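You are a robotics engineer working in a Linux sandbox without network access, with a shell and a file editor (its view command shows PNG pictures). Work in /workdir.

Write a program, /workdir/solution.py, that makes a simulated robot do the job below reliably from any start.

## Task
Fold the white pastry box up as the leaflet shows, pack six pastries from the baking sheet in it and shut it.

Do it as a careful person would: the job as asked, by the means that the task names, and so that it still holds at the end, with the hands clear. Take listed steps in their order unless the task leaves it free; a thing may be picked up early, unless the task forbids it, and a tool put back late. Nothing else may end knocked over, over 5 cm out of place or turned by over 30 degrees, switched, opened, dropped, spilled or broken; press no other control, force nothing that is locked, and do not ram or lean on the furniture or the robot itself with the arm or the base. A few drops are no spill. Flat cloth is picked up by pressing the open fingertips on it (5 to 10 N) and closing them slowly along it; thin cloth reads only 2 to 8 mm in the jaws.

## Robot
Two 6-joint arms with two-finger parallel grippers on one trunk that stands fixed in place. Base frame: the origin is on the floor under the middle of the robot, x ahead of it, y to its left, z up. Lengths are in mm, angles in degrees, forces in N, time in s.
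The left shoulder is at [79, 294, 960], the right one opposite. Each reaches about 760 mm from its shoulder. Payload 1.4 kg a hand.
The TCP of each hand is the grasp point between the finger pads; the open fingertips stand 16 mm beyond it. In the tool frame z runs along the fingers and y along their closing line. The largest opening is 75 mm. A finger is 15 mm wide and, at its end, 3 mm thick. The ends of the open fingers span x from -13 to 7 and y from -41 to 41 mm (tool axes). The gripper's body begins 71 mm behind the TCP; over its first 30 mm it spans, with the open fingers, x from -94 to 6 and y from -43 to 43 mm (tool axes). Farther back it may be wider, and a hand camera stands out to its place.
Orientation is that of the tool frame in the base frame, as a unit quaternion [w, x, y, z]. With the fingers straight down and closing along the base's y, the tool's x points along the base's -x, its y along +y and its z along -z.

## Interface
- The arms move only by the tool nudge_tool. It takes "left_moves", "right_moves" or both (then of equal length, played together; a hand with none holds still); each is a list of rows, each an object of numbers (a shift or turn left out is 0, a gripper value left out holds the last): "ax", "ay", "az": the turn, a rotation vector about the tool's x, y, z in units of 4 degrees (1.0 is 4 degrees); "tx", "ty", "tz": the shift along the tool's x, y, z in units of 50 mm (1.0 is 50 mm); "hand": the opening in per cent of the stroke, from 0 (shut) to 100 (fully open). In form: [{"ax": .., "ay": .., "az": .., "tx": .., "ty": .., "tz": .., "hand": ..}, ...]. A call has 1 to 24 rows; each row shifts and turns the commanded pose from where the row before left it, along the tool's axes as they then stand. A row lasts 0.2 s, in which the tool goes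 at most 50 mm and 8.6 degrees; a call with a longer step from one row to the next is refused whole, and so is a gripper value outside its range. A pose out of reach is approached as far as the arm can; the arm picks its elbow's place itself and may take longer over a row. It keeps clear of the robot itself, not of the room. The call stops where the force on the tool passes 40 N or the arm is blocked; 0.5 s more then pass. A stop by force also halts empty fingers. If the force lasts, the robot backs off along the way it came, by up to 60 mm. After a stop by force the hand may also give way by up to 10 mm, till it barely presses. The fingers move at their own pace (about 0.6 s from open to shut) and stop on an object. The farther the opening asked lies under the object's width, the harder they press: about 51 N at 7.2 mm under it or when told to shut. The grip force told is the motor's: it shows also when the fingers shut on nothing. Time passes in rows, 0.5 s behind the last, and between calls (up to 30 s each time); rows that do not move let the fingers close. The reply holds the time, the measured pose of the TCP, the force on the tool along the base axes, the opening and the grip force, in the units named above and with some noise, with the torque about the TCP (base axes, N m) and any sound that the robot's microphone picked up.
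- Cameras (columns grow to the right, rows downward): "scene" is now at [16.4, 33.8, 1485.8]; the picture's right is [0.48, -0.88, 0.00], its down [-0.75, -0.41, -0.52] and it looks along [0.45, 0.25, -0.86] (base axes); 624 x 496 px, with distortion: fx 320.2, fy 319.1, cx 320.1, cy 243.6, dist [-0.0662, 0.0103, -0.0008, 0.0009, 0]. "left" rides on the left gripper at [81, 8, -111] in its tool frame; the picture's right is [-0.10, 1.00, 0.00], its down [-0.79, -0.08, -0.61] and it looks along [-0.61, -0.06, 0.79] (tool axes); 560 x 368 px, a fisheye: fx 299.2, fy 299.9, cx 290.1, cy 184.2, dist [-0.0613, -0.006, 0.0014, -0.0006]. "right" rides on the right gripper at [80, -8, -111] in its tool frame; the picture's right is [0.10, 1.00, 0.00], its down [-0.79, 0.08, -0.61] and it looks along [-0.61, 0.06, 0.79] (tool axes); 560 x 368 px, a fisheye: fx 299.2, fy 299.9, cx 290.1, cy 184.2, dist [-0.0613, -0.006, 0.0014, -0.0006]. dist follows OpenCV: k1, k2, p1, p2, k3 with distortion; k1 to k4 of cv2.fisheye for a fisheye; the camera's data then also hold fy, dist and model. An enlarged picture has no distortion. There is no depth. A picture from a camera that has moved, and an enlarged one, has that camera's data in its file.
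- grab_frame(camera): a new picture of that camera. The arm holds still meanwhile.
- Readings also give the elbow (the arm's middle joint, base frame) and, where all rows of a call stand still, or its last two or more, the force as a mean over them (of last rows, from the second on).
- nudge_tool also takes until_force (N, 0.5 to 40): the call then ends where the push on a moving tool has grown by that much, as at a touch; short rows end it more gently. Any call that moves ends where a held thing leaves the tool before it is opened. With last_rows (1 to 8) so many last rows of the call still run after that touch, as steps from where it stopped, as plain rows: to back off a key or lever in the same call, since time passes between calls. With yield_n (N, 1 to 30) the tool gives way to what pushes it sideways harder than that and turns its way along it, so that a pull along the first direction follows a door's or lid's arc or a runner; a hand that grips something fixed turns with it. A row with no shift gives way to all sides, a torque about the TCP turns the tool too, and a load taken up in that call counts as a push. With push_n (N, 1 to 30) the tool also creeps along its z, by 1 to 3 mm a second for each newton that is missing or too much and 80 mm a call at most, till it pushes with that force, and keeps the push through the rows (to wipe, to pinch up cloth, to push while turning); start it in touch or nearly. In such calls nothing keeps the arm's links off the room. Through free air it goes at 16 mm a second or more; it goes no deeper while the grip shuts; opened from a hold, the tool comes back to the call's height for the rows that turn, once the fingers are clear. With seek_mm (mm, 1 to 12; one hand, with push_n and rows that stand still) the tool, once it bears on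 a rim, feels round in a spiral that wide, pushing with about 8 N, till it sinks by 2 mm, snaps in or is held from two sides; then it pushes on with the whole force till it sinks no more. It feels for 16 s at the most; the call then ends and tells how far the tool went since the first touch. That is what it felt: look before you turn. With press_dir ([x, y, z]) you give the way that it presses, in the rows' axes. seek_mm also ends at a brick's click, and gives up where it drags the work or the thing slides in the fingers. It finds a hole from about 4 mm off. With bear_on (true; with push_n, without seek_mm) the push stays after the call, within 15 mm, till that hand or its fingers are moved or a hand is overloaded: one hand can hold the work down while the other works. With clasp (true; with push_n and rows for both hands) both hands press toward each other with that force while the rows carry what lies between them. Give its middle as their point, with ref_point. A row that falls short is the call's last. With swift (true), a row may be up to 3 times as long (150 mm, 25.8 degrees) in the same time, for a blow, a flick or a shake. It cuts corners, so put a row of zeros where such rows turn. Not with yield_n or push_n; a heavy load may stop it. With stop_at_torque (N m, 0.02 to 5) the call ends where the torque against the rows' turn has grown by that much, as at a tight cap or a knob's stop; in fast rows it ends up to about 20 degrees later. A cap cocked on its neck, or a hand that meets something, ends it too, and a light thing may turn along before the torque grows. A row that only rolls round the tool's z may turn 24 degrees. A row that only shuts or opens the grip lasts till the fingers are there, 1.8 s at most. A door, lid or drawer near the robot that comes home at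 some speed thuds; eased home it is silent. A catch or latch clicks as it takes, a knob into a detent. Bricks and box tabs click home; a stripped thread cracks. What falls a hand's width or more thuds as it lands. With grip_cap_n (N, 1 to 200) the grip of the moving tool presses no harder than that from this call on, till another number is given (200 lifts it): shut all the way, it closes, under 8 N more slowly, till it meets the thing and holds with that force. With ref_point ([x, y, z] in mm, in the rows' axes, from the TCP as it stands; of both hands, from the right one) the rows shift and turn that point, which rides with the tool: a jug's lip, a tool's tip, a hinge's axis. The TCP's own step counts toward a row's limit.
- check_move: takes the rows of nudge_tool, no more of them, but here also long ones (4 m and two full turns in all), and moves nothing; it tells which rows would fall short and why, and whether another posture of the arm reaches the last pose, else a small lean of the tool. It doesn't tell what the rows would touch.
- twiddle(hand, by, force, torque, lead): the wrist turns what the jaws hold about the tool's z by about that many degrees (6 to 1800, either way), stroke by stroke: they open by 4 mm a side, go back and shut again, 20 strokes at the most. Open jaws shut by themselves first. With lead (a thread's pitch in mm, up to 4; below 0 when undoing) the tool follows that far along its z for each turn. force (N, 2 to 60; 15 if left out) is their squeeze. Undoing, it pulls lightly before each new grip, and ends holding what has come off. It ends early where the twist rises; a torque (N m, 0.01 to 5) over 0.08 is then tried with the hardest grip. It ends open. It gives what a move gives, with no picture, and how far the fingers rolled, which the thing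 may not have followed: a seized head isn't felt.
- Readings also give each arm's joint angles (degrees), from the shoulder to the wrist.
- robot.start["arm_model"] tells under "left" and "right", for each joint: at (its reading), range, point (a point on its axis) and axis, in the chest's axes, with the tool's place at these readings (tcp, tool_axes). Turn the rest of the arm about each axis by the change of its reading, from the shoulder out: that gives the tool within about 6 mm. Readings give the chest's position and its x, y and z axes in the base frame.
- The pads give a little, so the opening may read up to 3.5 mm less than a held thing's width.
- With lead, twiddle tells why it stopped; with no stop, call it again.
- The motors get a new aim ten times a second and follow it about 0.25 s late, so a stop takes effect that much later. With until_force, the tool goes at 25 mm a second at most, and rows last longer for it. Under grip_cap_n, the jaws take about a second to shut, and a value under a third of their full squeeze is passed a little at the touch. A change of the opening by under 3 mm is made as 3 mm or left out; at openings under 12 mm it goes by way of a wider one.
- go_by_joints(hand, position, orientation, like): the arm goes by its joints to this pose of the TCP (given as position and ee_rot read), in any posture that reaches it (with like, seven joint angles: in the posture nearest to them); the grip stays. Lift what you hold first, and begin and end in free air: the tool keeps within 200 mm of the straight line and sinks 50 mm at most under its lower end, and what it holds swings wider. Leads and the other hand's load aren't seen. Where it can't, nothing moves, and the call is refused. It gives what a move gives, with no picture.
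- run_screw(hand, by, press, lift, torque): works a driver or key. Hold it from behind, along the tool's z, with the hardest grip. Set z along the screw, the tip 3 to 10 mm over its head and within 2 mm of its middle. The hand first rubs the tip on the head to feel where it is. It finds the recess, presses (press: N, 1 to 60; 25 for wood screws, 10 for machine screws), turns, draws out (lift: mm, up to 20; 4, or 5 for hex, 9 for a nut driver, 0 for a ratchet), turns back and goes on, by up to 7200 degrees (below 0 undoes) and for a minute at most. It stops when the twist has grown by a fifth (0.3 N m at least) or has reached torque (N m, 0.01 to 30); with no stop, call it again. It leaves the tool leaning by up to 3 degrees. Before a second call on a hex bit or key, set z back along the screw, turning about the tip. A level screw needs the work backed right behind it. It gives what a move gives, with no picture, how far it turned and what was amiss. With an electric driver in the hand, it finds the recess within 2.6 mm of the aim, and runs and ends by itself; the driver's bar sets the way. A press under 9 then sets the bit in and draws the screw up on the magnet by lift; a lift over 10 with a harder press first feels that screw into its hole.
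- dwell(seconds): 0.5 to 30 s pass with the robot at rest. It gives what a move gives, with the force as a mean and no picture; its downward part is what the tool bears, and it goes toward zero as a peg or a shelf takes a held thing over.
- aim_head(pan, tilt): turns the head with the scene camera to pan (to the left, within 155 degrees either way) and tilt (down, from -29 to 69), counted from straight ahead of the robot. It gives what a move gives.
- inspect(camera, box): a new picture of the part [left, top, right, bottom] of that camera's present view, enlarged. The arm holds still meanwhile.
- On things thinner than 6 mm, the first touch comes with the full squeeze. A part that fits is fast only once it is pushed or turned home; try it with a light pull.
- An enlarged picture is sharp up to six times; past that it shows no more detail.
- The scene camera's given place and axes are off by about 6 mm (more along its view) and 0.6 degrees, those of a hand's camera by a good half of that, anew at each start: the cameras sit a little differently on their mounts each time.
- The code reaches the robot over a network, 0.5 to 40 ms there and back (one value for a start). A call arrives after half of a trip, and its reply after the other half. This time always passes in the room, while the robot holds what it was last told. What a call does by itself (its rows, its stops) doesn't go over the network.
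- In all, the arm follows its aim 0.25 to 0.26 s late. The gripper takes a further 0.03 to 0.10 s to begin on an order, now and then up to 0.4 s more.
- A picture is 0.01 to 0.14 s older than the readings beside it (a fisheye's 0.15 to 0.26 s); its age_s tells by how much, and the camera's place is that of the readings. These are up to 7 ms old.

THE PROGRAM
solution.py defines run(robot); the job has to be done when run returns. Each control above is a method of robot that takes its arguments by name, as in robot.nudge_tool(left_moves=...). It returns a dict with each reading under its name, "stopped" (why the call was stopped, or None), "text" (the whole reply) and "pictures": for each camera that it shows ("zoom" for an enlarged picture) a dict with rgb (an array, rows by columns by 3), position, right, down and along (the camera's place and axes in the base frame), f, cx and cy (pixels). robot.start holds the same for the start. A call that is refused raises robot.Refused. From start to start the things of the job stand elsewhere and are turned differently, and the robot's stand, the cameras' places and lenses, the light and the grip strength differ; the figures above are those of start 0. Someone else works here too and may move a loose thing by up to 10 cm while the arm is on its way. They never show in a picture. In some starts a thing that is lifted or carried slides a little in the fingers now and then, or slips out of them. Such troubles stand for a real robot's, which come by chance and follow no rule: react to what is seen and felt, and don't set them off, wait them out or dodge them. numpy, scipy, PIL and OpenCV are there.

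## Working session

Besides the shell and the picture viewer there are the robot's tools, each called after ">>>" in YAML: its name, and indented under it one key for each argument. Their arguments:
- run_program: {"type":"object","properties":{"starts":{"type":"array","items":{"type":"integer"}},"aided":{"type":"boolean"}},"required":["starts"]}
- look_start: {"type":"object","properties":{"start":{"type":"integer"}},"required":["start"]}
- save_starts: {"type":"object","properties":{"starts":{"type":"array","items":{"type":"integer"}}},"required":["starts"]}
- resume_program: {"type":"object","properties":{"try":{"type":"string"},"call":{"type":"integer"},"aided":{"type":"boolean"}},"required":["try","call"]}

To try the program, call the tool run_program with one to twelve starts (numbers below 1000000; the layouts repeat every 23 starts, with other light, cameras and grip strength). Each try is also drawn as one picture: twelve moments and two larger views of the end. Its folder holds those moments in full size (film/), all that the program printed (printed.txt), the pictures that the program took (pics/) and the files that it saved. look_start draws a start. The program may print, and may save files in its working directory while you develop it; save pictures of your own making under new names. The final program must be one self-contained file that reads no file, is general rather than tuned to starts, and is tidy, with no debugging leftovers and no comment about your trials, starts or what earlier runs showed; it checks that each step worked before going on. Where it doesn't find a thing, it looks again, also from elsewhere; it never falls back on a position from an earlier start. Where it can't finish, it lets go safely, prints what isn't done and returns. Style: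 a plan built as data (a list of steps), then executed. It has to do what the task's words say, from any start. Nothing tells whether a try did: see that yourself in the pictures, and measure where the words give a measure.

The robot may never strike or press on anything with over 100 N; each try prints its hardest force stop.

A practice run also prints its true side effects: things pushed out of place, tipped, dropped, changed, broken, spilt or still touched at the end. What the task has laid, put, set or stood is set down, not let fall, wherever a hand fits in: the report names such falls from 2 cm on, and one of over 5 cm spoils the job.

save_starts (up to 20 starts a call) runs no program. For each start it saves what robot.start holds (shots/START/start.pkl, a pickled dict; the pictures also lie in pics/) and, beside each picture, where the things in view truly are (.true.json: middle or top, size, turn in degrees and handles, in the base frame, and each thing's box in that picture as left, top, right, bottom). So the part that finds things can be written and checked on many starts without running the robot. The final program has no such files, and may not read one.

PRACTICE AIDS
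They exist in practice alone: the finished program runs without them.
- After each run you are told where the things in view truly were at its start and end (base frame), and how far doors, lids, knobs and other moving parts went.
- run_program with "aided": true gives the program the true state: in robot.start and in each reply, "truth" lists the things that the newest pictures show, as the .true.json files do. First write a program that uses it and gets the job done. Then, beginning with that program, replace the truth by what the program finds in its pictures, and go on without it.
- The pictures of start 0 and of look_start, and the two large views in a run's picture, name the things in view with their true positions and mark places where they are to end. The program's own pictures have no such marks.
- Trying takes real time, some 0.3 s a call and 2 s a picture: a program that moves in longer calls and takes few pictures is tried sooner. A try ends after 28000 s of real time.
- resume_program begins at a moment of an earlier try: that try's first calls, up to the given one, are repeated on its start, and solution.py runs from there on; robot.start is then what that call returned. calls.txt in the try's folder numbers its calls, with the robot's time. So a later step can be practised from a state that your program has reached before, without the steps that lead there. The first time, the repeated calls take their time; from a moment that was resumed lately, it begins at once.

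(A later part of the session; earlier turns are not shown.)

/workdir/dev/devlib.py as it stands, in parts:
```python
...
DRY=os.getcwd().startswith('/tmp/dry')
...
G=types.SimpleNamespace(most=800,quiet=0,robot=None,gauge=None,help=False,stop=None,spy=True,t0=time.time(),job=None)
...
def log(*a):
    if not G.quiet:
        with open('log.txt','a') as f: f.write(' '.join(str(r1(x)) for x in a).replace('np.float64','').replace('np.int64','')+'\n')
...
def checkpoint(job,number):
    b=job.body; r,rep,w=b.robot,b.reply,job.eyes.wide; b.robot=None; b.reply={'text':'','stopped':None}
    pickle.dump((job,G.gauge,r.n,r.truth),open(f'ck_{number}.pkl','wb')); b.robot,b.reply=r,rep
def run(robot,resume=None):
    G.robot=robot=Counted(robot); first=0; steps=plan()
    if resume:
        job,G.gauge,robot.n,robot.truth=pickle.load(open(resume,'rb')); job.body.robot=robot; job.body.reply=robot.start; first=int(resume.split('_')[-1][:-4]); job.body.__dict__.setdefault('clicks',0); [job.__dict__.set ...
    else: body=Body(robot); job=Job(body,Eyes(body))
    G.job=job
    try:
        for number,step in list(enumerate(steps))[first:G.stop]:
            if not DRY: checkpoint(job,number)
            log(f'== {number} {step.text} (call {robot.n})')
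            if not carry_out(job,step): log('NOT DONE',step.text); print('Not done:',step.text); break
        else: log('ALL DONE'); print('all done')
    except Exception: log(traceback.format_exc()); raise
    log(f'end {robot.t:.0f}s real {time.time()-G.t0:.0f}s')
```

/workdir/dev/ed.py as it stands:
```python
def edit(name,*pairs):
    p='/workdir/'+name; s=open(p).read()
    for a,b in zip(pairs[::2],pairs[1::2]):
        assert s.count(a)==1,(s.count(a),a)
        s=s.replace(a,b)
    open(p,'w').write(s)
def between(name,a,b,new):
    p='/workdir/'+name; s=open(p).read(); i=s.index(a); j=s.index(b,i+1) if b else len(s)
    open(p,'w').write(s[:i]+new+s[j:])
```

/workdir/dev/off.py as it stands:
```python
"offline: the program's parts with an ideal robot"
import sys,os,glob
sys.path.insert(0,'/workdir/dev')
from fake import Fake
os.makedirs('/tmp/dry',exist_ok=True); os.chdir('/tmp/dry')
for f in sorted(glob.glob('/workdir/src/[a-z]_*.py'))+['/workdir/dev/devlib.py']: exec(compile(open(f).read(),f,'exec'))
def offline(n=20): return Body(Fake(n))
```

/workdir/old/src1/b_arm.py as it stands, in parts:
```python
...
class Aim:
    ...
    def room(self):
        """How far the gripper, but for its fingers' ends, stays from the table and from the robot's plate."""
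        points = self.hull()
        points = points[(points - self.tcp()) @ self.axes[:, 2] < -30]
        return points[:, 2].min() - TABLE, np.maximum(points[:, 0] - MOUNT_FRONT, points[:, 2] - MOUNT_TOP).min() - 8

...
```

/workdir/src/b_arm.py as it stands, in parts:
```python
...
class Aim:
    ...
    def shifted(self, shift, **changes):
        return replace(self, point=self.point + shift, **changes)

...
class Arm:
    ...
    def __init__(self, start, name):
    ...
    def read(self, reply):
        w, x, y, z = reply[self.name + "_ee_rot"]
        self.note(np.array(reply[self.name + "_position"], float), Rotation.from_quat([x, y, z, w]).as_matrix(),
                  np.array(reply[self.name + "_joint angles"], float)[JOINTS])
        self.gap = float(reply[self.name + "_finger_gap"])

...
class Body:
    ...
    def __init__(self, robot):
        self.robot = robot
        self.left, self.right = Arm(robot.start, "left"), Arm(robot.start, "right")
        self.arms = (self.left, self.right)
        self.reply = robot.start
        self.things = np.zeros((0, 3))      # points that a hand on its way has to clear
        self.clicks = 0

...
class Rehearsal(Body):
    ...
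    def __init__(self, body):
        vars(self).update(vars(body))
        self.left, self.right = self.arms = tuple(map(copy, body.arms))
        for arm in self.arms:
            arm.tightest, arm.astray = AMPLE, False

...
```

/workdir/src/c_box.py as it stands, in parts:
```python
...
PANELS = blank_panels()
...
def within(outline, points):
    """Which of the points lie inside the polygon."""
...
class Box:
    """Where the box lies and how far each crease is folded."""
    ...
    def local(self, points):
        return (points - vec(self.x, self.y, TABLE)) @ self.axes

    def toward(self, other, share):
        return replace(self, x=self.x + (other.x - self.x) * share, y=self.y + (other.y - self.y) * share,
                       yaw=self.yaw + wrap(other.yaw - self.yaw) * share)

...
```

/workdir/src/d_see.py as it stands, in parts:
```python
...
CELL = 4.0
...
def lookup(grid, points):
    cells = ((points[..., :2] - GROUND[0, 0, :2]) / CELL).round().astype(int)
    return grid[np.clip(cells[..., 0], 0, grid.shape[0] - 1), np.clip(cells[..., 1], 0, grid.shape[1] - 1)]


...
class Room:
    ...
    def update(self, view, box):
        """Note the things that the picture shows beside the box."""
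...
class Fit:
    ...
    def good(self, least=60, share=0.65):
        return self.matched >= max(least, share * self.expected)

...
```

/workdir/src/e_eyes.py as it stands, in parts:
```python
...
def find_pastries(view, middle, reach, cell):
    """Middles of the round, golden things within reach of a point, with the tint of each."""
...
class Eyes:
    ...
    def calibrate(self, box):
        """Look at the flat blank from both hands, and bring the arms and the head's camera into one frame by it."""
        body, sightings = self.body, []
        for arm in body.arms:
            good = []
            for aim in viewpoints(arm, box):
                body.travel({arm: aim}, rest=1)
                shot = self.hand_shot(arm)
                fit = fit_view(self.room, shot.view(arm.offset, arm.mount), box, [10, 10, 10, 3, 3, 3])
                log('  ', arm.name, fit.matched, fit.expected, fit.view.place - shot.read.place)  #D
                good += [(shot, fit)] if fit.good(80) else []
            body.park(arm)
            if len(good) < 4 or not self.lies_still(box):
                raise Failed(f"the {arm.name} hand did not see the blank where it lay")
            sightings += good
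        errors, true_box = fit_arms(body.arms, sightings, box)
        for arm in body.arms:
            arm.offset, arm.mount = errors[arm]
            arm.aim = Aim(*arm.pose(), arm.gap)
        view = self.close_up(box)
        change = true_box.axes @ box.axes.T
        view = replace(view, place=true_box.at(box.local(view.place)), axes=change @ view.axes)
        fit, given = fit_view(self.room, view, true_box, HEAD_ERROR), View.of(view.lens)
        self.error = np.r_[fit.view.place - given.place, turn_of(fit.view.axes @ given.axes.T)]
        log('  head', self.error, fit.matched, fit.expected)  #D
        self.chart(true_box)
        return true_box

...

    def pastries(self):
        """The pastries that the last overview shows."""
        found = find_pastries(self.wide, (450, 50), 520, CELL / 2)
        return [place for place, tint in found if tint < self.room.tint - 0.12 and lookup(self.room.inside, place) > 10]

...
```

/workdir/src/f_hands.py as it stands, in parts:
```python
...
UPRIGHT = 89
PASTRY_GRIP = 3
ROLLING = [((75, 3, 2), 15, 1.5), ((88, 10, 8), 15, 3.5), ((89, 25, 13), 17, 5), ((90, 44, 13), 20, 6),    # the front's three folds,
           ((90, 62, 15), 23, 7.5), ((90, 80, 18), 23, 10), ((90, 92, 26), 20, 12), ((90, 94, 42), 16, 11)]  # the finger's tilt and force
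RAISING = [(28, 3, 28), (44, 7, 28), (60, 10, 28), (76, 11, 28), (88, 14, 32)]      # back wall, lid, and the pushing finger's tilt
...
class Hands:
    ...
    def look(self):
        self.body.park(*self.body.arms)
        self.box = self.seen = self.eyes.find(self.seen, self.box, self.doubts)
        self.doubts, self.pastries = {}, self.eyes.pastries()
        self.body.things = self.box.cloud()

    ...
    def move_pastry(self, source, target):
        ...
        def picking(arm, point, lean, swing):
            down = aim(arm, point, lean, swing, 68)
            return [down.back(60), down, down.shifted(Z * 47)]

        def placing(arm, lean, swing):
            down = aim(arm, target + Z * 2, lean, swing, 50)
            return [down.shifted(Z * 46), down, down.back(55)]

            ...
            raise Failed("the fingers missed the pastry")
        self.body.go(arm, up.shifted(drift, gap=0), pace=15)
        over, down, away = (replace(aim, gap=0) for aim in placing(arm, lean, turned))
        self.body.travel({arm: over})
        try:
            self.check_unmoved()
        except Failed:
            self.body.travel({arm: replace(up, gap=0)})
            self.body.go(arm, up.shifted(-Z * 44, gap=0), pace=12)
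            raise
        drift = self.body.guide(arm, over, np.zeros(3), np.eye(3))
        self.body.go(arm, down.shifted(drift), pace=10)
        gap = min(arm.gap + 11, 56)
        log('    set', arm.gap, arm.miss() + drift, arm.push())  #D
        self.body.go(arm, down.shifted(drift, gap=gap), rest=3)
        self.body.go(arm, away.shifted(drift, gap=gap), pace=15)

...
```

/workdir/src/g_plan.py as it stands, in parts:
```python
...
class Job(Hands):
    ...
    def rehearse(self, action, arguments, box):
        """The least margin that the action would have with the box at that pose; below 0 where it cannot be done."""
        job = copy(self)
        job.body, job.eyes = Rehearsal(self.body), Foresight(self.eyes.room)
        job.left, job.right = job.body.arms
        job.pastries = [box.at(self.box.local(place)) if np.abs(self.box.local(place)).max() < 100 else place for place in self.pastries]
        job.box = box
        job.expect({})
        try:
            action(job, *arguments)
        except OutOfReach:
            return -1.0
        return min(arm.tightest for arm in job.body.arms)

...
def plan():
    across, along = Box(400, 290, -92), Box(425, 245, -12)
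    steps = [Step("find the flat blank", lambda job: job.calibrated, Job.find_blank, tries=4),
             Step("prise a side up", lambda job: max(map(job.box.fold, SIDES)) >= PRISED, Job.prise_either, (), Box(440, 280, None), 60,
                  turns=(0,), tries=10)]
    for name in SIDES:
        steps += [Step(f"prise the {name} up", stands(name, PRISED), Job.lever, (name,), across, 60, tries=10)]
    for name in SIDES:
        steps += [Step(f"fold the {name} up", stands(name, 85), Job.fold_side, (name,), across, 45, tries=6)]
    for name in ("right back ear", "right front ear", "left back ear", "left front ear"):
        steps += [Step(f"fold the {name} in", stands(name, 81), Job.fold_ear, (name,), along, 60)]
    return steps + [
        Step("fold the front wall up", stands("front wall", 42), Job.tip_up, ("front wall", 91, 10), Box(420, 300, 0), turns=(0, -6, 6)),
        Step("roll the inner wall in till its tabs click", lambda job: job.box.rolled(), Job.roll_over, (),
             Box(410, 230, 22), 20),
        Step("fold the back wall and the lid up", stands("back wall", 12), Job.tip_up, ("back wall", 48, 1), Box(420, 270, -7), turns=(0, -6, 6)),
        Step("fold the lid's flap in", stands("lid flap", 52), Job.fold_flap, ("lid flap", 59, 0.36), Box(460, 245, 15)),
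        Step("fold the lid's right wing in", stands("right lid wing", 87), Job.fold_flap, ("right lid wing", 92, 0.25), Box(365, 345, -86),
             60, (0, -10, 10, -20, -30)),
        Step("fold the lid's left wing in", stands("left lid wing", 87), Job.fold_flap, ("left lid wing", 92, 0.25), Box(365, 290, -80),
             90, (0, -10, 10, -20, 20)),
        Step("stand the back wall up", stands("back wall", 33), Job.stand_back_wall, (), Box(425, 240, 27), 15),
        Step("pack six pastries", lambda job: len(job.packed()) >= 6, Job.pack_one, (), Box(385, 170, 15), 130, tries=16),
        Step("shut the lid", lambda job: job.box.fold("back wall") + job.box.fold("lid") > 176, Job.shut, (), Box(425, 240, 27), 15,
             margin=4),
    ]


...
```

View /tmp/m.png

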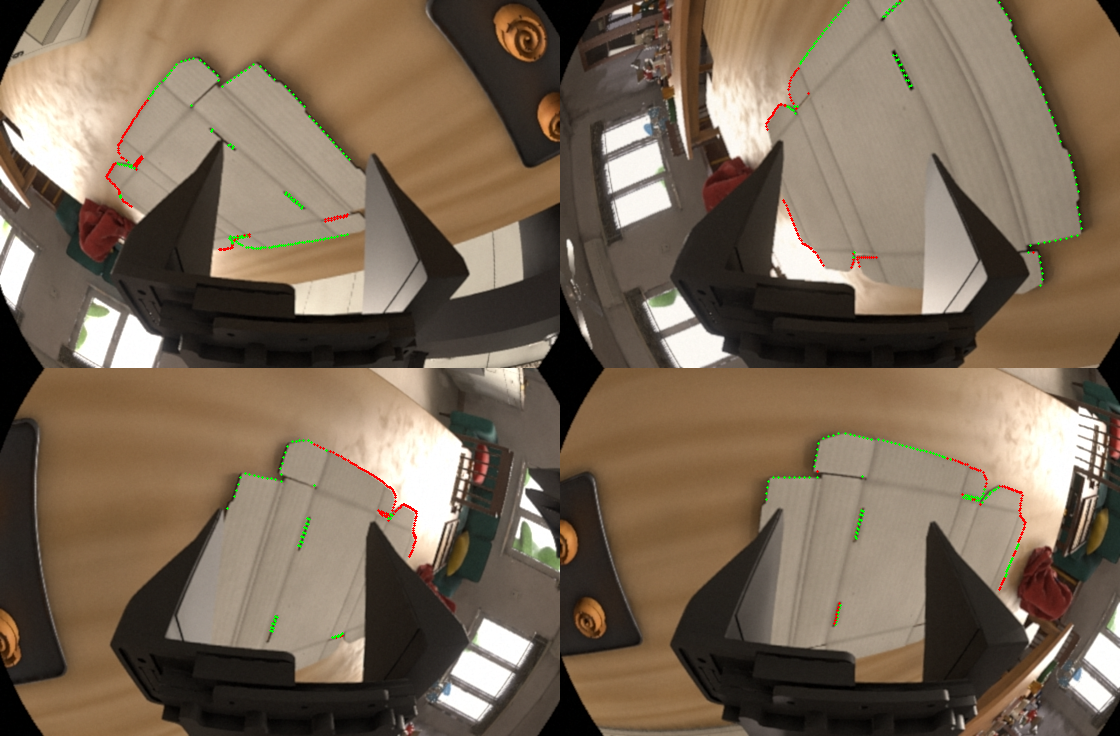

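>>> resume_program:
  try: "063_start12"
  call: 305
  aided: true

```text
start 12: the program crashed; ended at 584 s after 0 calls; force stops 0; side effects: none; picture: runs/064_start12/film.png
truly, at the start (base frame, mm): white pastry box middle [441.0, 244.0, 741.0], turned -89.0 degrees; pastry middle [465.0, -193.0, 753.0], turned 143.0 degrees; white pastry box inside top [442.0, 244.0, 743.0], turned -89.0 degrees; pastry middle [365.0, -145.0, 753.0], turned 174.0 degrees; pastry middle [491.0, -267.0, 753.0], turned -117.0 degrees; pastry middle [417.0, -293.0, 753.0], turned 150.0 degrees; pastry middle [439.0, -120.0, 753.0], turned -44.0 degrees; pastry middle [391.0, -219.0, 753.0], turned -95.0 degrees; baking sheet middle [428.0, -206.0, 744.0], turned -71.0 degrees; white pastry box right front ear middle [343.0, 119.0, 741.0], turned to -0.0 degrees (shut 90.0, open 0.0); white pastry box right side middle [443.0, 121.0, 741.0], turned to 0.0 degrees (shut 90.0, open 0.0); white pastry box inner wall middle [293.0, 241.0, 741.0], turned to 0.0 degrees (shut 90.0, open 0.0); white pastry box wall top middle [318.0, 242.0, 741.0], turned to -0.0 degrees (shut 90.0, open 0.0); white pastry box front wall middle [342.0, 242.0, 741.0], turned to -0.0 degrees (shut 90.0, open 0.0); white pastry box right back ear middle [540.0, 123.0, 741.0], turned to 0.0 degrees (shut 90.0, open 0.0); leaflet middle [705.0, -185.0, 873.0], turned -101.0 degrees
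truly, at the end (base frame, mm): white pastry box middle [398.0, 265.0, 742.0], turned -1.0 degrees; pastry middle [465.0, -193.0, 753.0], turned 143.0 degrees; white pastry box inside top [398.0, 267.0, 743.0], turned -1.0 degrees; pastry middle [365.0, -145.0, 753.0], turned 174.0 degrees; pastry middle [491.0, -267.0, 753.0], turned -117.0 degrees; pastry middle [417.0, -293.0, 753.0], turned 150.0 degrees; pastry middle [439.0, -120.0, 753.0], turned -44.0 degrees; pastry middle [391.0, -219.0, 753.0], turned -95.0 degrees; white pastry box left lid wing middle [287.0, 461.0, 742.0], turned to 0.2 degrees (shut 90.0, open 0.0); white pastry box lid flap middle [401.0, 545.0, 742.0], turned to 0.1 degrees (shut 90.0, open 0.0); white pastry box lid middle [400.0, 457.0, 741.0], turned to 0.0 degrees (shut 90.0, open 0.0); white pastry box left back ear middle [321.0, 339.0, 763.0], turned to 90.4 degrees (shut 90.0, open 0.0); white pastry box back wall middle [399.0, 364.0, 742.0], turned to -0.0 degrees (shut 90.0, open 0.0); white pastry box right lid wing middle [513.0, 458.0, 742.0], turned to 0.4 degrees (shut 90.0, open 0.0); white pastry box left side middle [296.0, 267.0, 763.0], turned to 88.7 degrees (shut 90.0, open 0.0); white pastry box right back ear middle [476.0, 338.0, 763.0], turned to 90.3 degrees (shut 90.0, open 0.0)
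truly, parts that move: white pastry box right front ear turns from 90 (shut) to 0 (open) degrees: -0 at the start, -41.2 to 151.1 on the way, 89 at the end; white pastry box right side turns from 90 (shut) to 0 (open) degrees: 0 at the start, 0 to 151.4 on the way, 89.2 at the end; white pastry box inner wall turns from 90 (shut) to 0 (open) degrees: 0 at the start, 0 to 2.3 on the way, 0.5 at the end; white pastry box wall top turns from 90 (shut) to 0 (open) degrees: -0 at the start, -0 to 1.6 on the way, 1.4 at the end; white pastry box front wall turns from 90 (shut) to 0 (open) degrees: -0 at the start, -2.9 to 90.7 on the way, 50.9 at the end; white pastry box right back ear turns from 90 (shut) to 0 (open) degrees: 0 at the start, -41.8 to 151.8 on the way, 90.3 at the end; white pastry box left front ear turns from 90 (shut) to 0 (open) degrees: -0 at the start, -40.5 to 150.4 on the way, 88.6 at the end; white pastry box left side turns from 90 (shut) to 0 (open) degrees: 0 at the start, 0 to 151.2 on the way, 88.7 at the end
Traceback (most recent call last):
  File "solution.py", line 2326, in run
    def run(robot): _run(robot,'/workdir/runs/063_start12/ck_11.pkl')
                    ~~~~^^^^^^^^^^^^^^^^^^^^^^^^^^^^^^^^^^^^^^^^^^^^^
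  File "solution.py", line 2319, in run
    if not carry_out(job,step): log('NOT DONE',step.text); print('Not done:',step.text); break
           ~~~~~~~~~^^^^^^^^^^
  File "solution.py", line 2167, in carry_out
    job.attempt(step)
    ~~~~~~~~~~~^^^^^^
  File "solution.py", line 2105, in attempt
    pose = self.pose_for(step, step.slack + 15 * slides)
  File "solution.py", line 2094, in pose_for
    tried.append((self.rehearse(step.action, step.arguments, pose) + 3 * (pose is box), pose))
                  ~~~~~~~~~~~~~^^^^^^^^^^^^^^^^^^^^^^^^^^^^^^^^^^^
  File "solution.py", line 2257, in <lambda>
    old=getattr(cls,name); setattr(cls,"raw_"+name,old); setattr(cls,name,lambda s,*a,**k:f(old,s,*a,**k))
                                                                                          ~^^^^^^^^^^^^^^
  File "solution.py", line 2262, in _
    try: return old(s,*a)
                ~~~^^^^^^
  File "solution.py", line 2072, in rehearse
    job.body, job.eyes = Rehearsal(self.body), Foresight(self.eyes.room)
                         ~~~~~~~~~^^^^^^^^^^^
  File "solution.py", line 513, in __init__
    super().__init__(body.robot)
    ~~~~~~~~~~~~~~~~^^^^^^^^^^^^
  File "solution.py", line 396, in __init__
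    self.left, self.right = Arm(robot.start, "left"), Arm(robot.start, "right")
                            ~~~^^^^^^^^^^^^^^^^^^^^^
  File "solution.py", line 178, in __init__
    camera, (tcp, axes) = start["pictures"][name], self.chain(self.q)[:2]
                          ~~~~~~~~~~~~~~~~~^^^^^^
KeyError: 'left'
```

```bash
cd /workdir; python3 - <<'EOF'
exec(open('/workdir/dev/ed.py').read())
edit('src/b_arm.py','''        super().__init__(body.robot)
        self.left, self.right = self.arms = tuple(map(copy, body.arms))
        self.things = body.things
''','''        vars(self).update(vars(body))
        self.left, self.right = self.arms = tuple(map(copy, body.arms))
''')
EOF
grep -n "class Rehearsal" -A10 src/b_arm.py; dev/mkr 063_12 11 'G.stop=12'
```

```text
442:class Rehearsal(Body):
443-    """Stands in for the robot to find out whether moves are in reach; nothing moves."""
444-
445-    def __init__(self, body):
446-        vars(self).update(vars(body))
447-        self.left, self.right = self.arms = tuple(map(copy, body.arms))
448-        for arm in self.arms:
449-            arm.tightest, arm.astray = AMPLE, False
450-
451-    def move(self, paths, **_):
452-        for arm, path in paths.items():
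built
== 11 roll the inner wall in till its tabs click (call 305)
```

>>> resume_program:
  try: "063_start12"
  call: 305
  aided: true

```text
start 12: the program ran to its end; ended at 666 s after 66 calls; force stops 0; side effects: none; picture: runs/065_start12/film.png
truly, at the start (base frame, mm): white pastry box middle [441.0, 244.0, 741.0], turned -89.0 degrees; pastry middle [465.0, -193.0, 753.0], turned 143.0 degrees; white pastry box inside top [442.0, 244.0, 743.0], turned -89.0 degrees; pastry middle [365.0, -145.0, 753.0], turned 174.0 degrees; pastry middle [491.0, -267.0, 753.0], turned -117.0 degrees; pastry middle [417.0, -293.0, 753.0], turned 150.0 degrees; pastry middle [439.0, -120.0, 753.0], turned -44.0 degrees; pastry middle [391.0, -219.0, 753.0], turned -95.0 degrees; baking sheet middle [428.0, -206.0, 744.0], turned -71.0 degrees; white pastry box right front ear middle [343.0, 119.0, 741.0], turned to -0.0 degrees (shut 90.0, open 0.0); white pastry box right side middle [443.0, 121.0, 741.0], turned to 0.0 degrees (shut 90.0, open 0.0); white pastry box inner wall middle [293.0, 241.0, 741.0], turned to 0.0 degrees (shut 90.0, open 0.0); white pastry box wall top middle [318.0, 242.0, 741.0], turned to -0.0 degrees (shut 90.0, open 0.0); white pastry box front wall middle [342.0, 242.0, 741.0], turned to -0.0 degrees (shut 90.0, open 0.0); white pastry box right back ear middle [540.0, 123.0, 741.0], turned to 0.0 degrees (shut 90.0, open 0.0); leaflet middle [705.0, -185.0, 873.0], turned -101.0 degrees
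truly, at the end (base frame, mm): white pastry box middle [385.0, 229.0, 742.0], turned 22.0 degrees; pastry middle [465.0, -193.0, 753.0], turned 143.0 degrees; white pastry box inside top [385.0, 231.0, 743.0], turned 22.0 degrees; pastry middle [365.0, -145.0, 753.0], turned 174.0 degrees; pastry middle [491.0, -267.0, 753.0], turned -117.0 degrees; pastry middle [417.0, -293.0, 753.0], turned 150.0 degrees; pastry middle [439.0, -120.0, 753.0], turned -44.0 degrees; pastry middle [391.0, -219.0, 753.0], turned -95.0 degrees; white pastry box lid flap middle [280.0, 489.0, 742.0], turned to 0.1 degrees (shut 90.0, open 0.0); white pastry box lid middle [313.0, 407.0, 742.0], turned to 0.0 degrees (shut 90.0, open 0.0); white pastry box right lid wing middle [417.0, 452.0, 742.0], turned to 0.4 degrees (shut 90.0, open 0.0); white pastry box left lid wing middle [207.0, 367.0, 742.0], turned to 0.2 degrees (shut 90.0, open 0.0); white pastry box back wall middle [348.0, 320.0, 742.0], turned to -0.0 degrees (shut 90.0, open 0.0); white pastry box right back ear middle [429.0, 326.0, 763.0], turned to 90.3 degrees (shut 90.0, open 0.0); white pastry box left back ear middle [286.0, 268.0, 763.0], turned to 90.4 degrees (shut 90.0, open 0.0); white pastry box right side middle [479.0, 267.0, 763.0], turned to 90.1 degrees (shut 90.0, open 0.0)
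truly, parts that move: white pastry box right front ear turns from 90 (shut) to 0 (open) degrees: -0 at the start, -0 to 89.6 on the way, 89.6 at the end; white pastry box right side turns from 90 (shut) to 0 (open) degrees: 0 at the start, 0 to 90.7 on the way, 90.1 at the end; white pastry box inner wall turns from 90 (shut) to 0 (open) degrees: 0 at the start, 0 to 111.3 on the way, 98.8 at the end; white pastry box wall top turns from 90 (shut) to 0 (open) degrees: -0 at the start, -0 to 98.3 on the way, 80.1 at the end; white pastry box front wall turns from 90 (shut) to 0 (open) degrees: -0 at the start, -0 to 90.9 on the way, 89.4 at the end; white pastry box right back ear turns from 90 (shut) to 0 (open) degrees: 0 at the start, 0 to 90.3 on the way, 90.3 at the end; white pastry box left lid wing turns from 90 (shut) to 0 (open) degrees: 0.2 at the start, 0.2 to 0.2 on the way, 0.2 at the end; white pastry box lid flap turns from 90 (shut) to 0 (open) degrees: 0.1 at the start, 0.1 to 0.1 on the way, 0.1 at the end
all done
```

```bash
cd /workdir; W=170 dev/lg 065_12
```

```text
== 11 roll the inner wall in till its tabs click (call 305)
 pose [380. 230. 22.] margin 11.0 of 2
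 take ('right side', 43.1, -1, 0, 0=14.0), 89)
 pinch 2.4 [-1.4 0.6 -1.8] [-0.2 -0.4 0.5]
[319 606s] q354/365 [376.5 230.1 22. ] rs=88 | err [1.2 0.5 0.1] 
 pose [376.5 230.1 22. ] here margin 14.0 of 1
 roll (-20, -55, 1)
 top (10, 10, 85, 1)
 hold (20, -70, -90, (30, 35)) [-3.2 0.2 -0.1] F [ 0.1 -0.2 -17.7]
 near [ 0. -1. 0.3] [ 1.6 -3.5 1.9]
 gain 1.0 miss [1.4 6. 0. ] F [0. 0.6 1.1] gap 62.2 62 fw=80 wt=3 iw=2
 gain 0.8 miss [ 0.9 -0. -0. ] F [-0. 2.8 -0.5] gap 62.2 62 fw=91 wt=8 iw=6
 gain 0.8 miss [ 0.9 -2.4 1.3] F [ 0.6 4.3 -3. ] gap 62.2 62 fw=91 wt=18 iw=12
 gain 0.9 miss [ 0.6 1.5 -1.5] F [-0.3 2.7 -3.4] gap 62.2 62 fw=91 wt=47 iw=12
 gain 0.8 miss [ 2. 0.2 -3.1] F [-0.6 0.8 -4.9] gap 62.6 62 fw=91 wt=73 iw=11
 gain 0.8 miss [ 2. -2.3 -4.6] F [-0.5 -0.2 -6.8] gap 62.6 62 fw=91 wt=97 iw=13
 gain 0.8 miss [-0.9 0.5 -9.5] F [-0.9 -1.3 -6.4] gap 47.6 42.3 fw=91 wt=98 iw=35
 gain 0.8 miss [ -6.1 2.7 -16.3] F [-1.1 -2.1 -3.5] gap 29.2 28.7 fw=91 wt=98 iw=53
 down [-63.1 -48.1 5.1] F [ 2. 0.3 -8.4] gap 28.2 fw=90 wt=98 iw=57
 squeezed 8.5 [-61.1 -68.3 5.6] fw=90 wt=69 iw=111
 pressed 10 20 8.8 [ 84.5 -70.6 47.3] fw=90 wt=70 iw=110
 pressed 15 14 8.8 [ 84.9 -70.2 47.5] fw=90 wt=72 iw=108
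SOUND ['heard: click, click']
 pressed 20 14 9.2 [ 84.6 -70.3 46.7] fw=90 wt=80 iw=100
[371 666s] q278/293 [376.4 232. 22. ] fw=89 wt=80 iw=100 | err [ 1.2 0.4 -0. ] 
ALL DONE
end 666s real 150s
```

```bash
cd /workdir; python3 - <<'EOF'
exec(open('/workdir/dev/ed.py').read())
edit('src/e_eyes.py','fit.good(80) else','fit.good(80, 0.35) else',
'''    def pastries(self):
        """The pastries that the last overview shows."""
        found = find_pastries(self.wide, (450, 50), 520, CELL / 2)
        return [place for place, tint in found if tint < self.room.tint - 0.12 and lookup(self.room.inside, place) > 10]''',
'''    def pastries(self, box):
        """The pastries that the last overview shows on the table or in the box."""
        found = [place for place, tint in find_pastries(self.wide, (450, 50), 520, CELL / 2) if tint < self.room.tint - 0.12]
        return [place for place in found if lookup(self.room.inside, place) > 10 or box.holds(place)]''')
edit('src/c_box.py','''    def toward(self, other, share):''','''    def holds(self, point):
        return within(PANELS["base"].outline, self.local(point))

    def toward(self, other, share):''')
edit('src/f_hands.py','self.eyes.pastries()','self.eyes.pastries(self.box)',
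'''        gap = min(arm.gap + 11, 56)
''','''        gap = min(max(arm.gap, 36) + 11, 56)
''')
edit('src/g_plan.py','if np.abs(self.box.local(place)).max() < 100 else place','if self.box.holds(place) else place')
edit('dev/devlib.py',"""        else: log('ALL DONE'); print('all done')""","""        else: log('ALL DONE'); print('all done'); DRY or checkpoint(job,G.stop or 99); log(f'== {G.stop or 99} end (call {robot.n})')""")
EOF
dev/mkr 063_20 17 'G.stop=18'
```

```text
built
== 17 pack six pastries (call 616)
```

>>> resume_program:
  try: "063_start20"
  call: 616
  aided: true

```text
start 20: the program ran to its end; ended at 1453 s after 242 calls; force stops 1, the hardest at 40 N; side effects: none; picture: runs/066_start20/film.png
truly, at the start (base frame, mm): white pastry box middle [400.0, 192.0, 741.0], turned -70.0 degrees; pastry middle [473.0, -276.0, 753.0], turned -50.0 degrees; white pastry box inside top [402.0, 192.0, 743.0], turned -70.0 degrees; pastry middle [435.0, -173.0, 753.0], turned -81.0 degrees; pastry middle [539.0, -135.0, 753.0], turned -74.0 degrees; pastry middle [468.0, -102.0, 753.0], turned 19.0 degrees; pastry middle [402.0, -243.0, 753.0], turned 92.0 degrees; pastry middle [506.0, -205.0, 753.0], turned 41.0 degrees; white pastry box inner wall middle [261.0, 142.0, 741.0], turned to -0.0 degrees (shut 90.0, open 0.0); white pastry box wall top middle [284.0, 150.0, 741.0], turned to -0.0 degrees (shut 90.0, open 0.0); white pastry box front wall middle [307.0, 159.0, 741.0], turned to -0.0 degrees (shut 90.0, open 0.0); white pastry box right front ear middle [347.0, 42.0, 741.0], turned to 0.0 degrees (shut 90.0, open 0.0); white pastry box right side middle [441.0, 76.0, 741.0], turned to 0.0 degrees (shut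 90.0, open 0.0); white pastry box left front ear middle [264.0, 274.0, 741.0], turned to -0.0 degrees (shut 90.0, open 0.0); white pastry box left side middle [359.0, 308.0, 741.0], turned to 0.0 degrees (shut 90.0, open 0.0); white pastry box back wall middle [493.0, 225.0, 741.0], turned to -0.0 degrees (shut 90.0, open 0.0)
truly, at the end (base frame, mm): white pastry box middle [401.0, 119.0, 741.0], turned 38.0 degrees; pastry middle [427.0, 183.0, 752.0], turned 137.0 degrees; white pastry box inside top [400.0, 120.0, 743.0], turned 38.0 degrees; pastry middle [379.0, 146.0, 752.0], turned -6.0 degrees; pastry middle [330.0, 113.0, 752.0], turned 37.0 degrees; pastry middle [466.0, 131.0, 752.0], turned 141.0 degrees; pastry middle [417.0, 97.0, 752.0], turned 124.0 degrees; pastry middle [373.0, 65.0, 752.0], turned -21.0 degrees; white pastry box lid flap middle [264.0, 295.0, 872.0], turned to 54.9 degrees (shut 90.0, open 0.0); white pastry box right lid wing middle [379.0, 304.0, 826.0], turned to 93.6 degrees (shut 90.0, open 0.0); white pastry box lid middle [299.0, 251.0, 811.0], turned to -0.9 degrees (shut 90.0, open 0.0); white pastry box left lid wing middle [227.0, 186.0, 826.0], turned to 91.4 degrees (shut 90.0, open 0.0); white pastry box right back ear middle [418.0, 224.0, 763.0], turned to 89.9 degrees (shut 90.0, open 0.0); white pastry box back wall middle [344.0, 193.0, 755.0], turned to 38.1 degrees (shut 90.0, open 0.0); baking sheet middle [471.0, -189.0, 744.0], turned 65.0 degrees; white pastry box left back ear middle [295.0, 129.0, 763.0], turned to 89.3 degrees (shut 90.0, open 0.0)
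truly, parts that move: white pastry box inner wall turns from 90 (shut) to 0 (open) degrees: -0 at the start, -0 to 109 on the way, 98.1 at the end; white pastry box wall top turns from 90 (shut) to 0 (open) degrees: -0 at the start, -0.1 to 98.6 on the way, 80.8 at the end; white pastry box front wall turns from 90 (shut) to 0 (open) degrees: -0 at the start, -1.7 to 90.9 on the way, 89.4 at the end; white pastry box right front ear turns from 90 (shut) to 0 (open) degrees: 0 at the start, -30.7 to 150.4 on the way, 89.5 at the end; white pastry box right side turns from 90 (shut) to 0 (open) degrees: 0 at the start, 0 to 148.9 on the way, 88.7 at the end; white pastry box left front ear turns from 90 (shut) to 0 (open) degrees: -0 at the start, -32.1 to 151 on the way, 89.5 at the end; white pastry box left side turns from 90 (shut) to 0 (open) degrees: 0 at the start, 0 to 149.1 on the way, 88.6 at the end; white pastry box back wall turns from 90 (shut) to 0 (open) degrees: -0 at the start, -1 to 47.6 on the way, 38.1 at the end
pack six pastries: the box has been moved
pack six pastries: the box has been moved
pack six pastries: the box has been moved
pack six pastries: the box has been moved
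pack six pastries: the box has been moved
all done
```

```bash
cd /workdir; W=150 dev/lg 066_20 | grep -v "^ *\(at\|hand sees\|grip\|pinch\)"
```

```text
== 17 pack six pastries (call 616)
 pose [425.1 238.7 25.8] here margin 14.0 of 1
 pastry left 24 0 65 6.6 [ 468.9 -106.4 753.5] [58. 36. 12.3]
ASTRAY left False [ 0. 1. -3. 1.4 -0.1 0.1]
 set 36.7 [-3.9 0.7 -0.9] [-0.4 -0.2 0.7]
[634 1110s] q342/383 [425. 238.7 25.8] | err [ 0.5 -0.6 -0.3] 
 pose [425. 238.7 25.8] here margin 7.4 of 1
 pastry left 40 0 20 4.4 [ 538.9 -141.2 753.5] [-0. 36. 12.3]
ASTRAY left False [-0.1 1.9 -4.8 2.5 0. 0. ]
 set 36.5 [-0.9 1. -0.8] [ 0.4 0.3 -1.7]
[654 1138s] q309/386 [423.5 242.4 25.9] | err [ 0.4 -0.1 0.1] lf+3
 pose [423.5 242.4 25.9] here margin 8.5 of 1
 pastry left 32 0 65 4.4 [ 434.9 -178. 753.5] [-58. 36. 12.3]
 set 37.6 [-2. 1.2 1.3] [-0.2 -0.1 0. ]
[672 1169s] q353/386 [423.6 242.5 25.9] | err [ 0.5 -0.1 0.1] 
 pose [355. 170. 15.] margin 8.7 of 3
 take ('left side', 43.1, 1, 0, 0=14.0), 89)
[685 1190s] q273/312 [356.5 169.4 15.3] ls=89 | err [ 0.7 -0.5 -0. ] 
 pose [356.5 169.4 15.3] here margin 11.4 of 1
 pastry right 32 0 40 8.0 [ 503.9 -209.7 753.5] [ 58. -24. 12.3]
 set 36.5 [0.4 0.6 2.9] [ 0.1 0. -0.3]
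[704 1219s] q271/312 [354.9 171.4 16. ] | err [ 0.7 -0.2 -0.1] 
 pose [354.9 171.4 16. ] here margin 15.0 of 1
 pastry right 24 0 -40 8.0 [ 398.4 -245.8 753.5] [ 0. -24. 12.3]
 set 37.6 [ 0.7 -0.3 2.9] [ 0.6 0.4 -1.2]
[723 1248s] q269/312 [354.9 171.4 16. ] | err [ 0.6 -0.2 -0.1] 
 pose [354.9 171.4 16. ] here margin 12.8 of 1
 pastry right 15 0 40 8.0 [ 471.7 -281.5 753.5] [-58. -24. 12.3]
 glance (11, 212) None true [-28.6 49.4 -18.6 39.3 -0.7]
FAILED pack six pastries the box has been moved
[743 1280s] q284/320 [326.9 220.4 -2.7] | err [ 0.7 -0.4 -0.1] 
 pose [326.9 220.4 -2.7] here margin 12.7 of 1
 pastry right 24 0 20 8.0 [ 468.7 -280.6 753.5] [-58. -24. 12.3]
SOUND ['heard: click, click']
 glance (178, 203) None true [-4.6 7.1 -1.3 39.2 -0.6]
FAILED pack six pastries the box has been moved
[766 1314s] q259/312 [340.9 187.5 12.1] | err [ 1. -0.6 0. ] 
 pose [340.9 187.5 12.1] here margin 12.6 of 1
 pastry right 15 0 40 8.0 [ 463.2 -281.8 753.5] [-58. -24. 12.3]
 glance (9, 198) None true [-27.8 51.5 -18.6 39. -0.6]
FAILED pack six pastries the box has been moved
[786 1346s] q278/306 [313.7 238.6 -6.4] | err [ 0.3 -0.6 -0.2] 
 pose [385. 170. 15.] margin 12.0 of 1
 take ('right side', 43.1, -1, 0, 0=14.0), 89)
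[799 1368s] q294/336 [385.5 168.1 14.3] rs=87 | err [0.5 0.1 0.3] 
 pose [385.5 168.1 14.3] here margin 15.0 of 1
 pastry right 15 0 -40 8.0 [ 458.6 -282.8 753.5] [-58. -24. 12.3]
 glance (162, 192) None true [-2.7 5.1 -1.5 38.7 -0.7]
FAILED pack six pastries the box has been moved
[819 1397s] q291/344 [393.8 147.4 23.3] | err [ 0.4 -0.5 0.1] 
 pose [393.8 147.4 23.3] here margin 15.0 of 1
 pastry right 15 0 -40 8.0 [ 453.1 -282. 753.5] [-58. -24. 12.3]
 glance (189, 226) None true [-3.5 6. -1.6 38.4 -0.7]
FAILED pack six pastries the box has been moved
[839 1425s] q311/382 [405.1 111.4 36.8] | err [ 1.1 -0.5 0. ] 
 pose [405.1 111.4 36.8] here margin 15.0 of 1
 pastry right 15 0 -20 8.0 [ 447.3 -282.1 753.5] [-58. -24. 12.3]
 set 37.2 [-2.5 0.7 -1.5] [-0.2 -0.4 0.4]
[858 1452s] q311/380 [404.8 112. 36.7] | err [ 0.7 -0.5 -0.3] 
ALL DONE
== 18 end (call 858)
end 1452s real 1895s
```

```bash
cd /workdir; head -3 runs/066_start20/calls.txt; tail -2 runs/066_start20/calls.txt; python3 - <<'EOF'
exec(open('/workdir/dev/ed.py').read())
edit('src/f_hands.py','down.shifted(Z * 47)]','down.shifted(Z * CARRY)]','[down.shifted(Z * 46), down,','[down.shifted(Z * CARRY), down,',
'up.shifted(-Z * 44, gap=0)','up.shifted(Z * (3 - CARRY), gap=0)',
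'''PASTRY_GRIP = 3
''','''PASTRY_GRIP = 3
CARRY = 62                  # how high a pastry is lifted to clear the walls
''')
edit('src/g_plan.py','Box(385, 170, 15), 130, tries=16','Box(370, 170, 15), 70, tries=16')
EOF
dev/mkr 066_20 18 ''
```

```text
1 4.7 s nudge_tool
2 5.8 s aim_head
3 5.8 s grab_frame
857 1452.6 s grab_frame
858 1452.6 s inspect
built
== 18 end (call 858)
```

>>> resume_program:
  try: "066_start20"
  call: 858
  aided: true

```text
start 20: the program ran to its end; ended at 1857 s after 196 calls; force stops 0; side effects: none; picture: runs/067_start20/film.png
truly, at the start (base frame, mm): white pastry box middle [400.0, 192.0, 741.0], turned -70.0 degrees; pastry middle [473.0, -276.0, 753.0], turned -50.0 degrees; white pastry box inside top [402.0, 192.0, 743.0], turned -70.0 degrees; pastry middle [435.0, -173.0, 753.0], turned -81.0 degrees; pastry middle [539.0, -135.0, 753.0], turned -74.0 degrees; pastry middle [468.0, -102.0, 753.0], turned 19.0 degrees; pastry middle [402.0, -243.0, 753.0], turned 92.0 degrees; pastry middle [506.0, -205.0, 753.0], turned 41.0 degrees; white pastry box inner wall middle [261.0, 142.0, 741.0], turned to -0.0 degrees (shut 90.0, open 0.0); white pastry box wall top middle [284.0, 150.0, 741.0], turned to -0.0 degrees (shut 90.0, open 0.0); white pastry box front wall middle [307.0, 159.0, 741.0], turned to -0.0 degrees (shut 90.0, open 0.0); white pastry box right front ear middle [347.0, 42.0, 741.0], turned to 0.0 degrees (shut 90.0, open 0.0); white pastry box right side middle [441.0, 76.0, 741.0], turned to 0.0 degrees (shut 90.0, open 0.0); white pastry box left front ear middle [264.0, 274.0, 741.0], turned to -0.0 degrees (shut 90.0, open 0.0); white pastry box left side middle [359.0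, 308.0, 741.0], turned to 0.0 degrees (shut 90.0, open 0.0); white pastry box back wall middle [493.0, 225.0, 741.0], turned to -0.0 degrees (shut 90.0, open 0.0)
truly, at the end (base frame, mm): white pastry box middle [429.0, 293.0, 741.0], turned 25.0 degrees; pastry middle [471.0, 347.0, 752.0], turned 123.0 degrees; white pastry box inside top [429.0, 294.0, 743.0], turned 25.0 degrees; pastry middle [415.0, 323.0, 752.0], turned -19.0 degrees; pastry middle [359.0, 302.0, 752.0], turned 23.0 degrees; pastry middle [497.0, 288.0, 752.0], turned 127.0 degrees; pastry middle [443.0, 264.0, 752.0], turned 112.0 degrees; pastry middle [390.0, 247.0, 752.0], turned -35.0 degrees; white pastry box lid flap middle [402.0, 353.0, 928.0], turned to 28.3 degrees (shut 90.0, open 0.0); white pastry box lid middle [392.0, 375.0, 845.0], turned to 51.1 degrees (shut 90.0, open 0.0); white pastry box left lid wing middle [311.0, 320.0, 844.0], turned to 91.3 degrees (shut 90.0, open 0.0); white pastry box right lid wing middle [486.0, 400.0, 844.0], turned to 93.4 degrees (shut 90.0, open 0.0); white pastry box back wall middle [392.0, 375.0, 758.0], turned to 49.8 degrees (shut 90.0, open 0.0); white pastry box left back ear middle [328.0, 328.0, 763.0], turned to 88.8 degrees (shut 90.0, open 0.0); white pastry box right back ear middle [469.0, 392.0, 763.0], turned to 88.4 degrees (shut 90.0, open 0.0); white pastry box left side middle [337.0, 250.0, 763.0], turned to 88.8 degrees (shut 90.0, open 0.0)
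truly, parts that move: white pastry box inner wall turns from 90 (shut) to 0 (open) degrees: -0 at the start, -0 to 99.5 on the way, 98.2 at the end; white pastry box wall top turns from 90 (shut) to 0 (open) degrees: -0 at the start, -0 to 81 on the way, 80.7 at the end; white pastry box front wall turns from 90 (shut) to 0 (open) degrees: -0 at the start, -0 to 89.5 on the way, 89.4 at the end; white pastry box right front ear turns from 90 (shut) to 0 (open) degrees: 0 at the start, 0 to 89.6 on the way, 89.5 at the end; white pastry box right side turns from 90 (shut) to 0 (open) degrees: 0 at the start, 0 to 88.8 on the way, 88.8 at the end; white pastry box left front ear turns from 90 (shut) to 0 (open) degrees: -0 at the start, -0 to 89.6 on the way, 89.5 at the end; white pastry box left side turns from 90 (shut) to 0 (open) degrees: 0 at the start, 0 to 88.8 on the way, 88.8 at the end; white pastry box back wall turns from 90 (shut) to 0 (open) degrees: -0 at the start, -0 to 90.6 on the way, 49.8 at the end
shut the lid: the box is not to be seen
shut the lid: the box is not to be seen
shut the lid: the box is not to be seen
shut the lid: the box is not to be seen
shut the lid: the box is not to be seen
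Not done: shut the lid
```

```bash
cd /workdir; W=170 dev/lg 067_20
```

```text
== 18 shut the lid (call 858)
 pose [425. 240. 27.] margin 8.5 of 1
 take ('right side', 43.1, -1, 0, 0=14.0), 89)
 pinch 2.3 [-2.4 1.3 -2.9] [-0.2 -0.3 1. ]
[871 1472s] q339/386 [427.4 235.8 27.6] rs=88 | err [-0. -0.4 -0.3] 
 pose [427.4 235.8 27.6] here margin 11.5 of 1
 raised [44. 7. 28.] [-1.2 -2.6 -1.2] bw?=38 l=1 lf=59
 raised [60. 10. 28.] [-0.2 -1. 1. ] bw?=38 l=3 lf=59
 raised [76. 11. 28.] [1. 1.4 0.8] bw?=38 l=6 lf=62
 raised [88. 14. 32.] [0.7 2.8 0.4] bw?=38 l=9 lf=63
 raised [90. 28. 38.] [ 0.8 3.7 -0.5] bw?=38 l=26 lf=64
 raised [90. 43. 44.] [ 0.4 3.9 -1. ] bw?=38 l=40 lf=65
 raised [90. 57. 46.] [ 1.1 5.1 -1.6] bw?=38 l=54 lf=65
 tuck (-40, -50) 50 17.9
 glance (181, 233) [-1.3 3.2 -0.1 89.5 54.8] true [-2. 3.5 0.3 37.8 54. ]
 handed bw?=38 l=66 lf=60
 bend [63. 44. 38. 0.] miss [-2.5 13.7] F [ 0.1 -0.7 -0.7] bw=91 l=72 lf=60
 glance (73, 162) None true [15.5 8.1 -3.5 90.6 71.6]
 lower -4.0
 bend [66. 42. 27. 0.] miss [1.9 4.6] F [ 0.2 -0.3 -1.2] bw=91 l=73 lf=60
 bend [66. 29. 27. 0.4] miss [-1.7 1.8] F [ 0.4 0. -1.2] bw=91 l=74 lf=60
 bend [66. 19. 27. 1.] miss [-4.7 0.1] F [ 0.8 0.2 -1.3] bw=91 l=73 lf=60
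 bend [66. 9. 27. 2.6] miss [-6.8 2.2] F [ 0.5 1.4 -1.6] bw=91 l=76 lf=60
 bend [67. -7. 27. 7.5] miss [-34.2 -5.5] F [ 0.9 2.8 -2.9] bw=87 l=88 lf=43
 bend [73. -6. 25. 8.] miss [-38.5 -14.7] F [ 2.7 3.7 -5.1] bw=87 l=89 lf=35
 bend [79. -5. 24. 8.] miss [-48.3 -25.3] F [ 3.6 3.5 -6.9] bw=87 l=89 lf=31
 home 82 [ 0.4 -1.5 -5.2] bw?=87 l=87 lf=19
 home 86 [-1.2 -2.4 -6.9] bw?=87 l=88 lf=11
 persist stopped in row 3 (right hand): the arm was blocked (hand on something outside); the commanded pose is now the measured one
 persist stopped in row 12 (right hand): the arm was blocked (hand on something outside); the commanded pose is now the measured one
 persist stopped in row 12 (right hand): the arm was blocked (hand on something outside); the commanded pose is now the measured one
 home 90 [0. 0. 0.] bw?=87 l=88 lf=26
 reset left False [-0.2 0.1 -0.2 0.4 -0.1 -0.6]
ASTRAY right True [-0. -1.3 0.8 -2.1 0.3 0.3]
 reset right False [ 0.2 -0.5 0.2 -0.3 0.3 0.2]
 lost (101, 204)
BLIND shut the lid the box is not to be seen
 lost (106, 202)
BLIND shut the lid the box is not to be seen
 lost (102, 186)
BLIND shut the lid the box is not to be seen
 lost (102, 206)
BLIND shut the lid the box is not to be seen
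 lost (104, 203)
BLIND shut the lid the box is not to be seen
NOT DONE shut the lid
end 1564s real 1519s
```

```bash
cd /workdir; cat dev/sp.py; python3 dev/sp.py 067_20 885 925
```

```text
"sp.py RUN_START first last [kinds] : montage of the kept pictures, with the fitted/prior model"
exec(open('/workdir/dev/off.py').read())
run,a,b=sys.argv[1],int(sys.argv[2]),int(sys.argv[3]); kinds=(sys.argv[4] if len(sys.argv)>4 else 'find,glance,spy,hand').split(',')
def draw(view,box,im,c=(0,255,0)):
    for n,p in PANELS.items(): cv2.polylines(im,[(view.pixels(box.on(n,lifted(p.outline,CARD/2)))*8).round().astype(np.int32)],True,c,1,cv2.LINE_AA,3)
T=[]
for r in records('/workdir/runs/'+run.replace('_','_start')):
    if a<=r['n']<=b and r['kind'] in kinds:
        eyes,view=unkeep(r); im=view.rgb.copy()
        if r.get('got') and not os.environ.get('PLAIN'): draw(view,r['got'],im)
        im=cv2.resize(im,(500,400),interpolation=cv2.INTER_AREA); cv2.putText(im,f"{r['n']} {r['kind']}",(4,16),0,.55,(255,255,0),2); T.append(im)
T=T[:12]; k=3 if len(T)>4 else 2; T+=[T[0]*0]*(-len(T)%k)
cv2.imwrite('/tmp/m.png',np.vstack([np.hstack(T[i:i+k]) for i in range(0,len(T),k)])[...,::-1])
```

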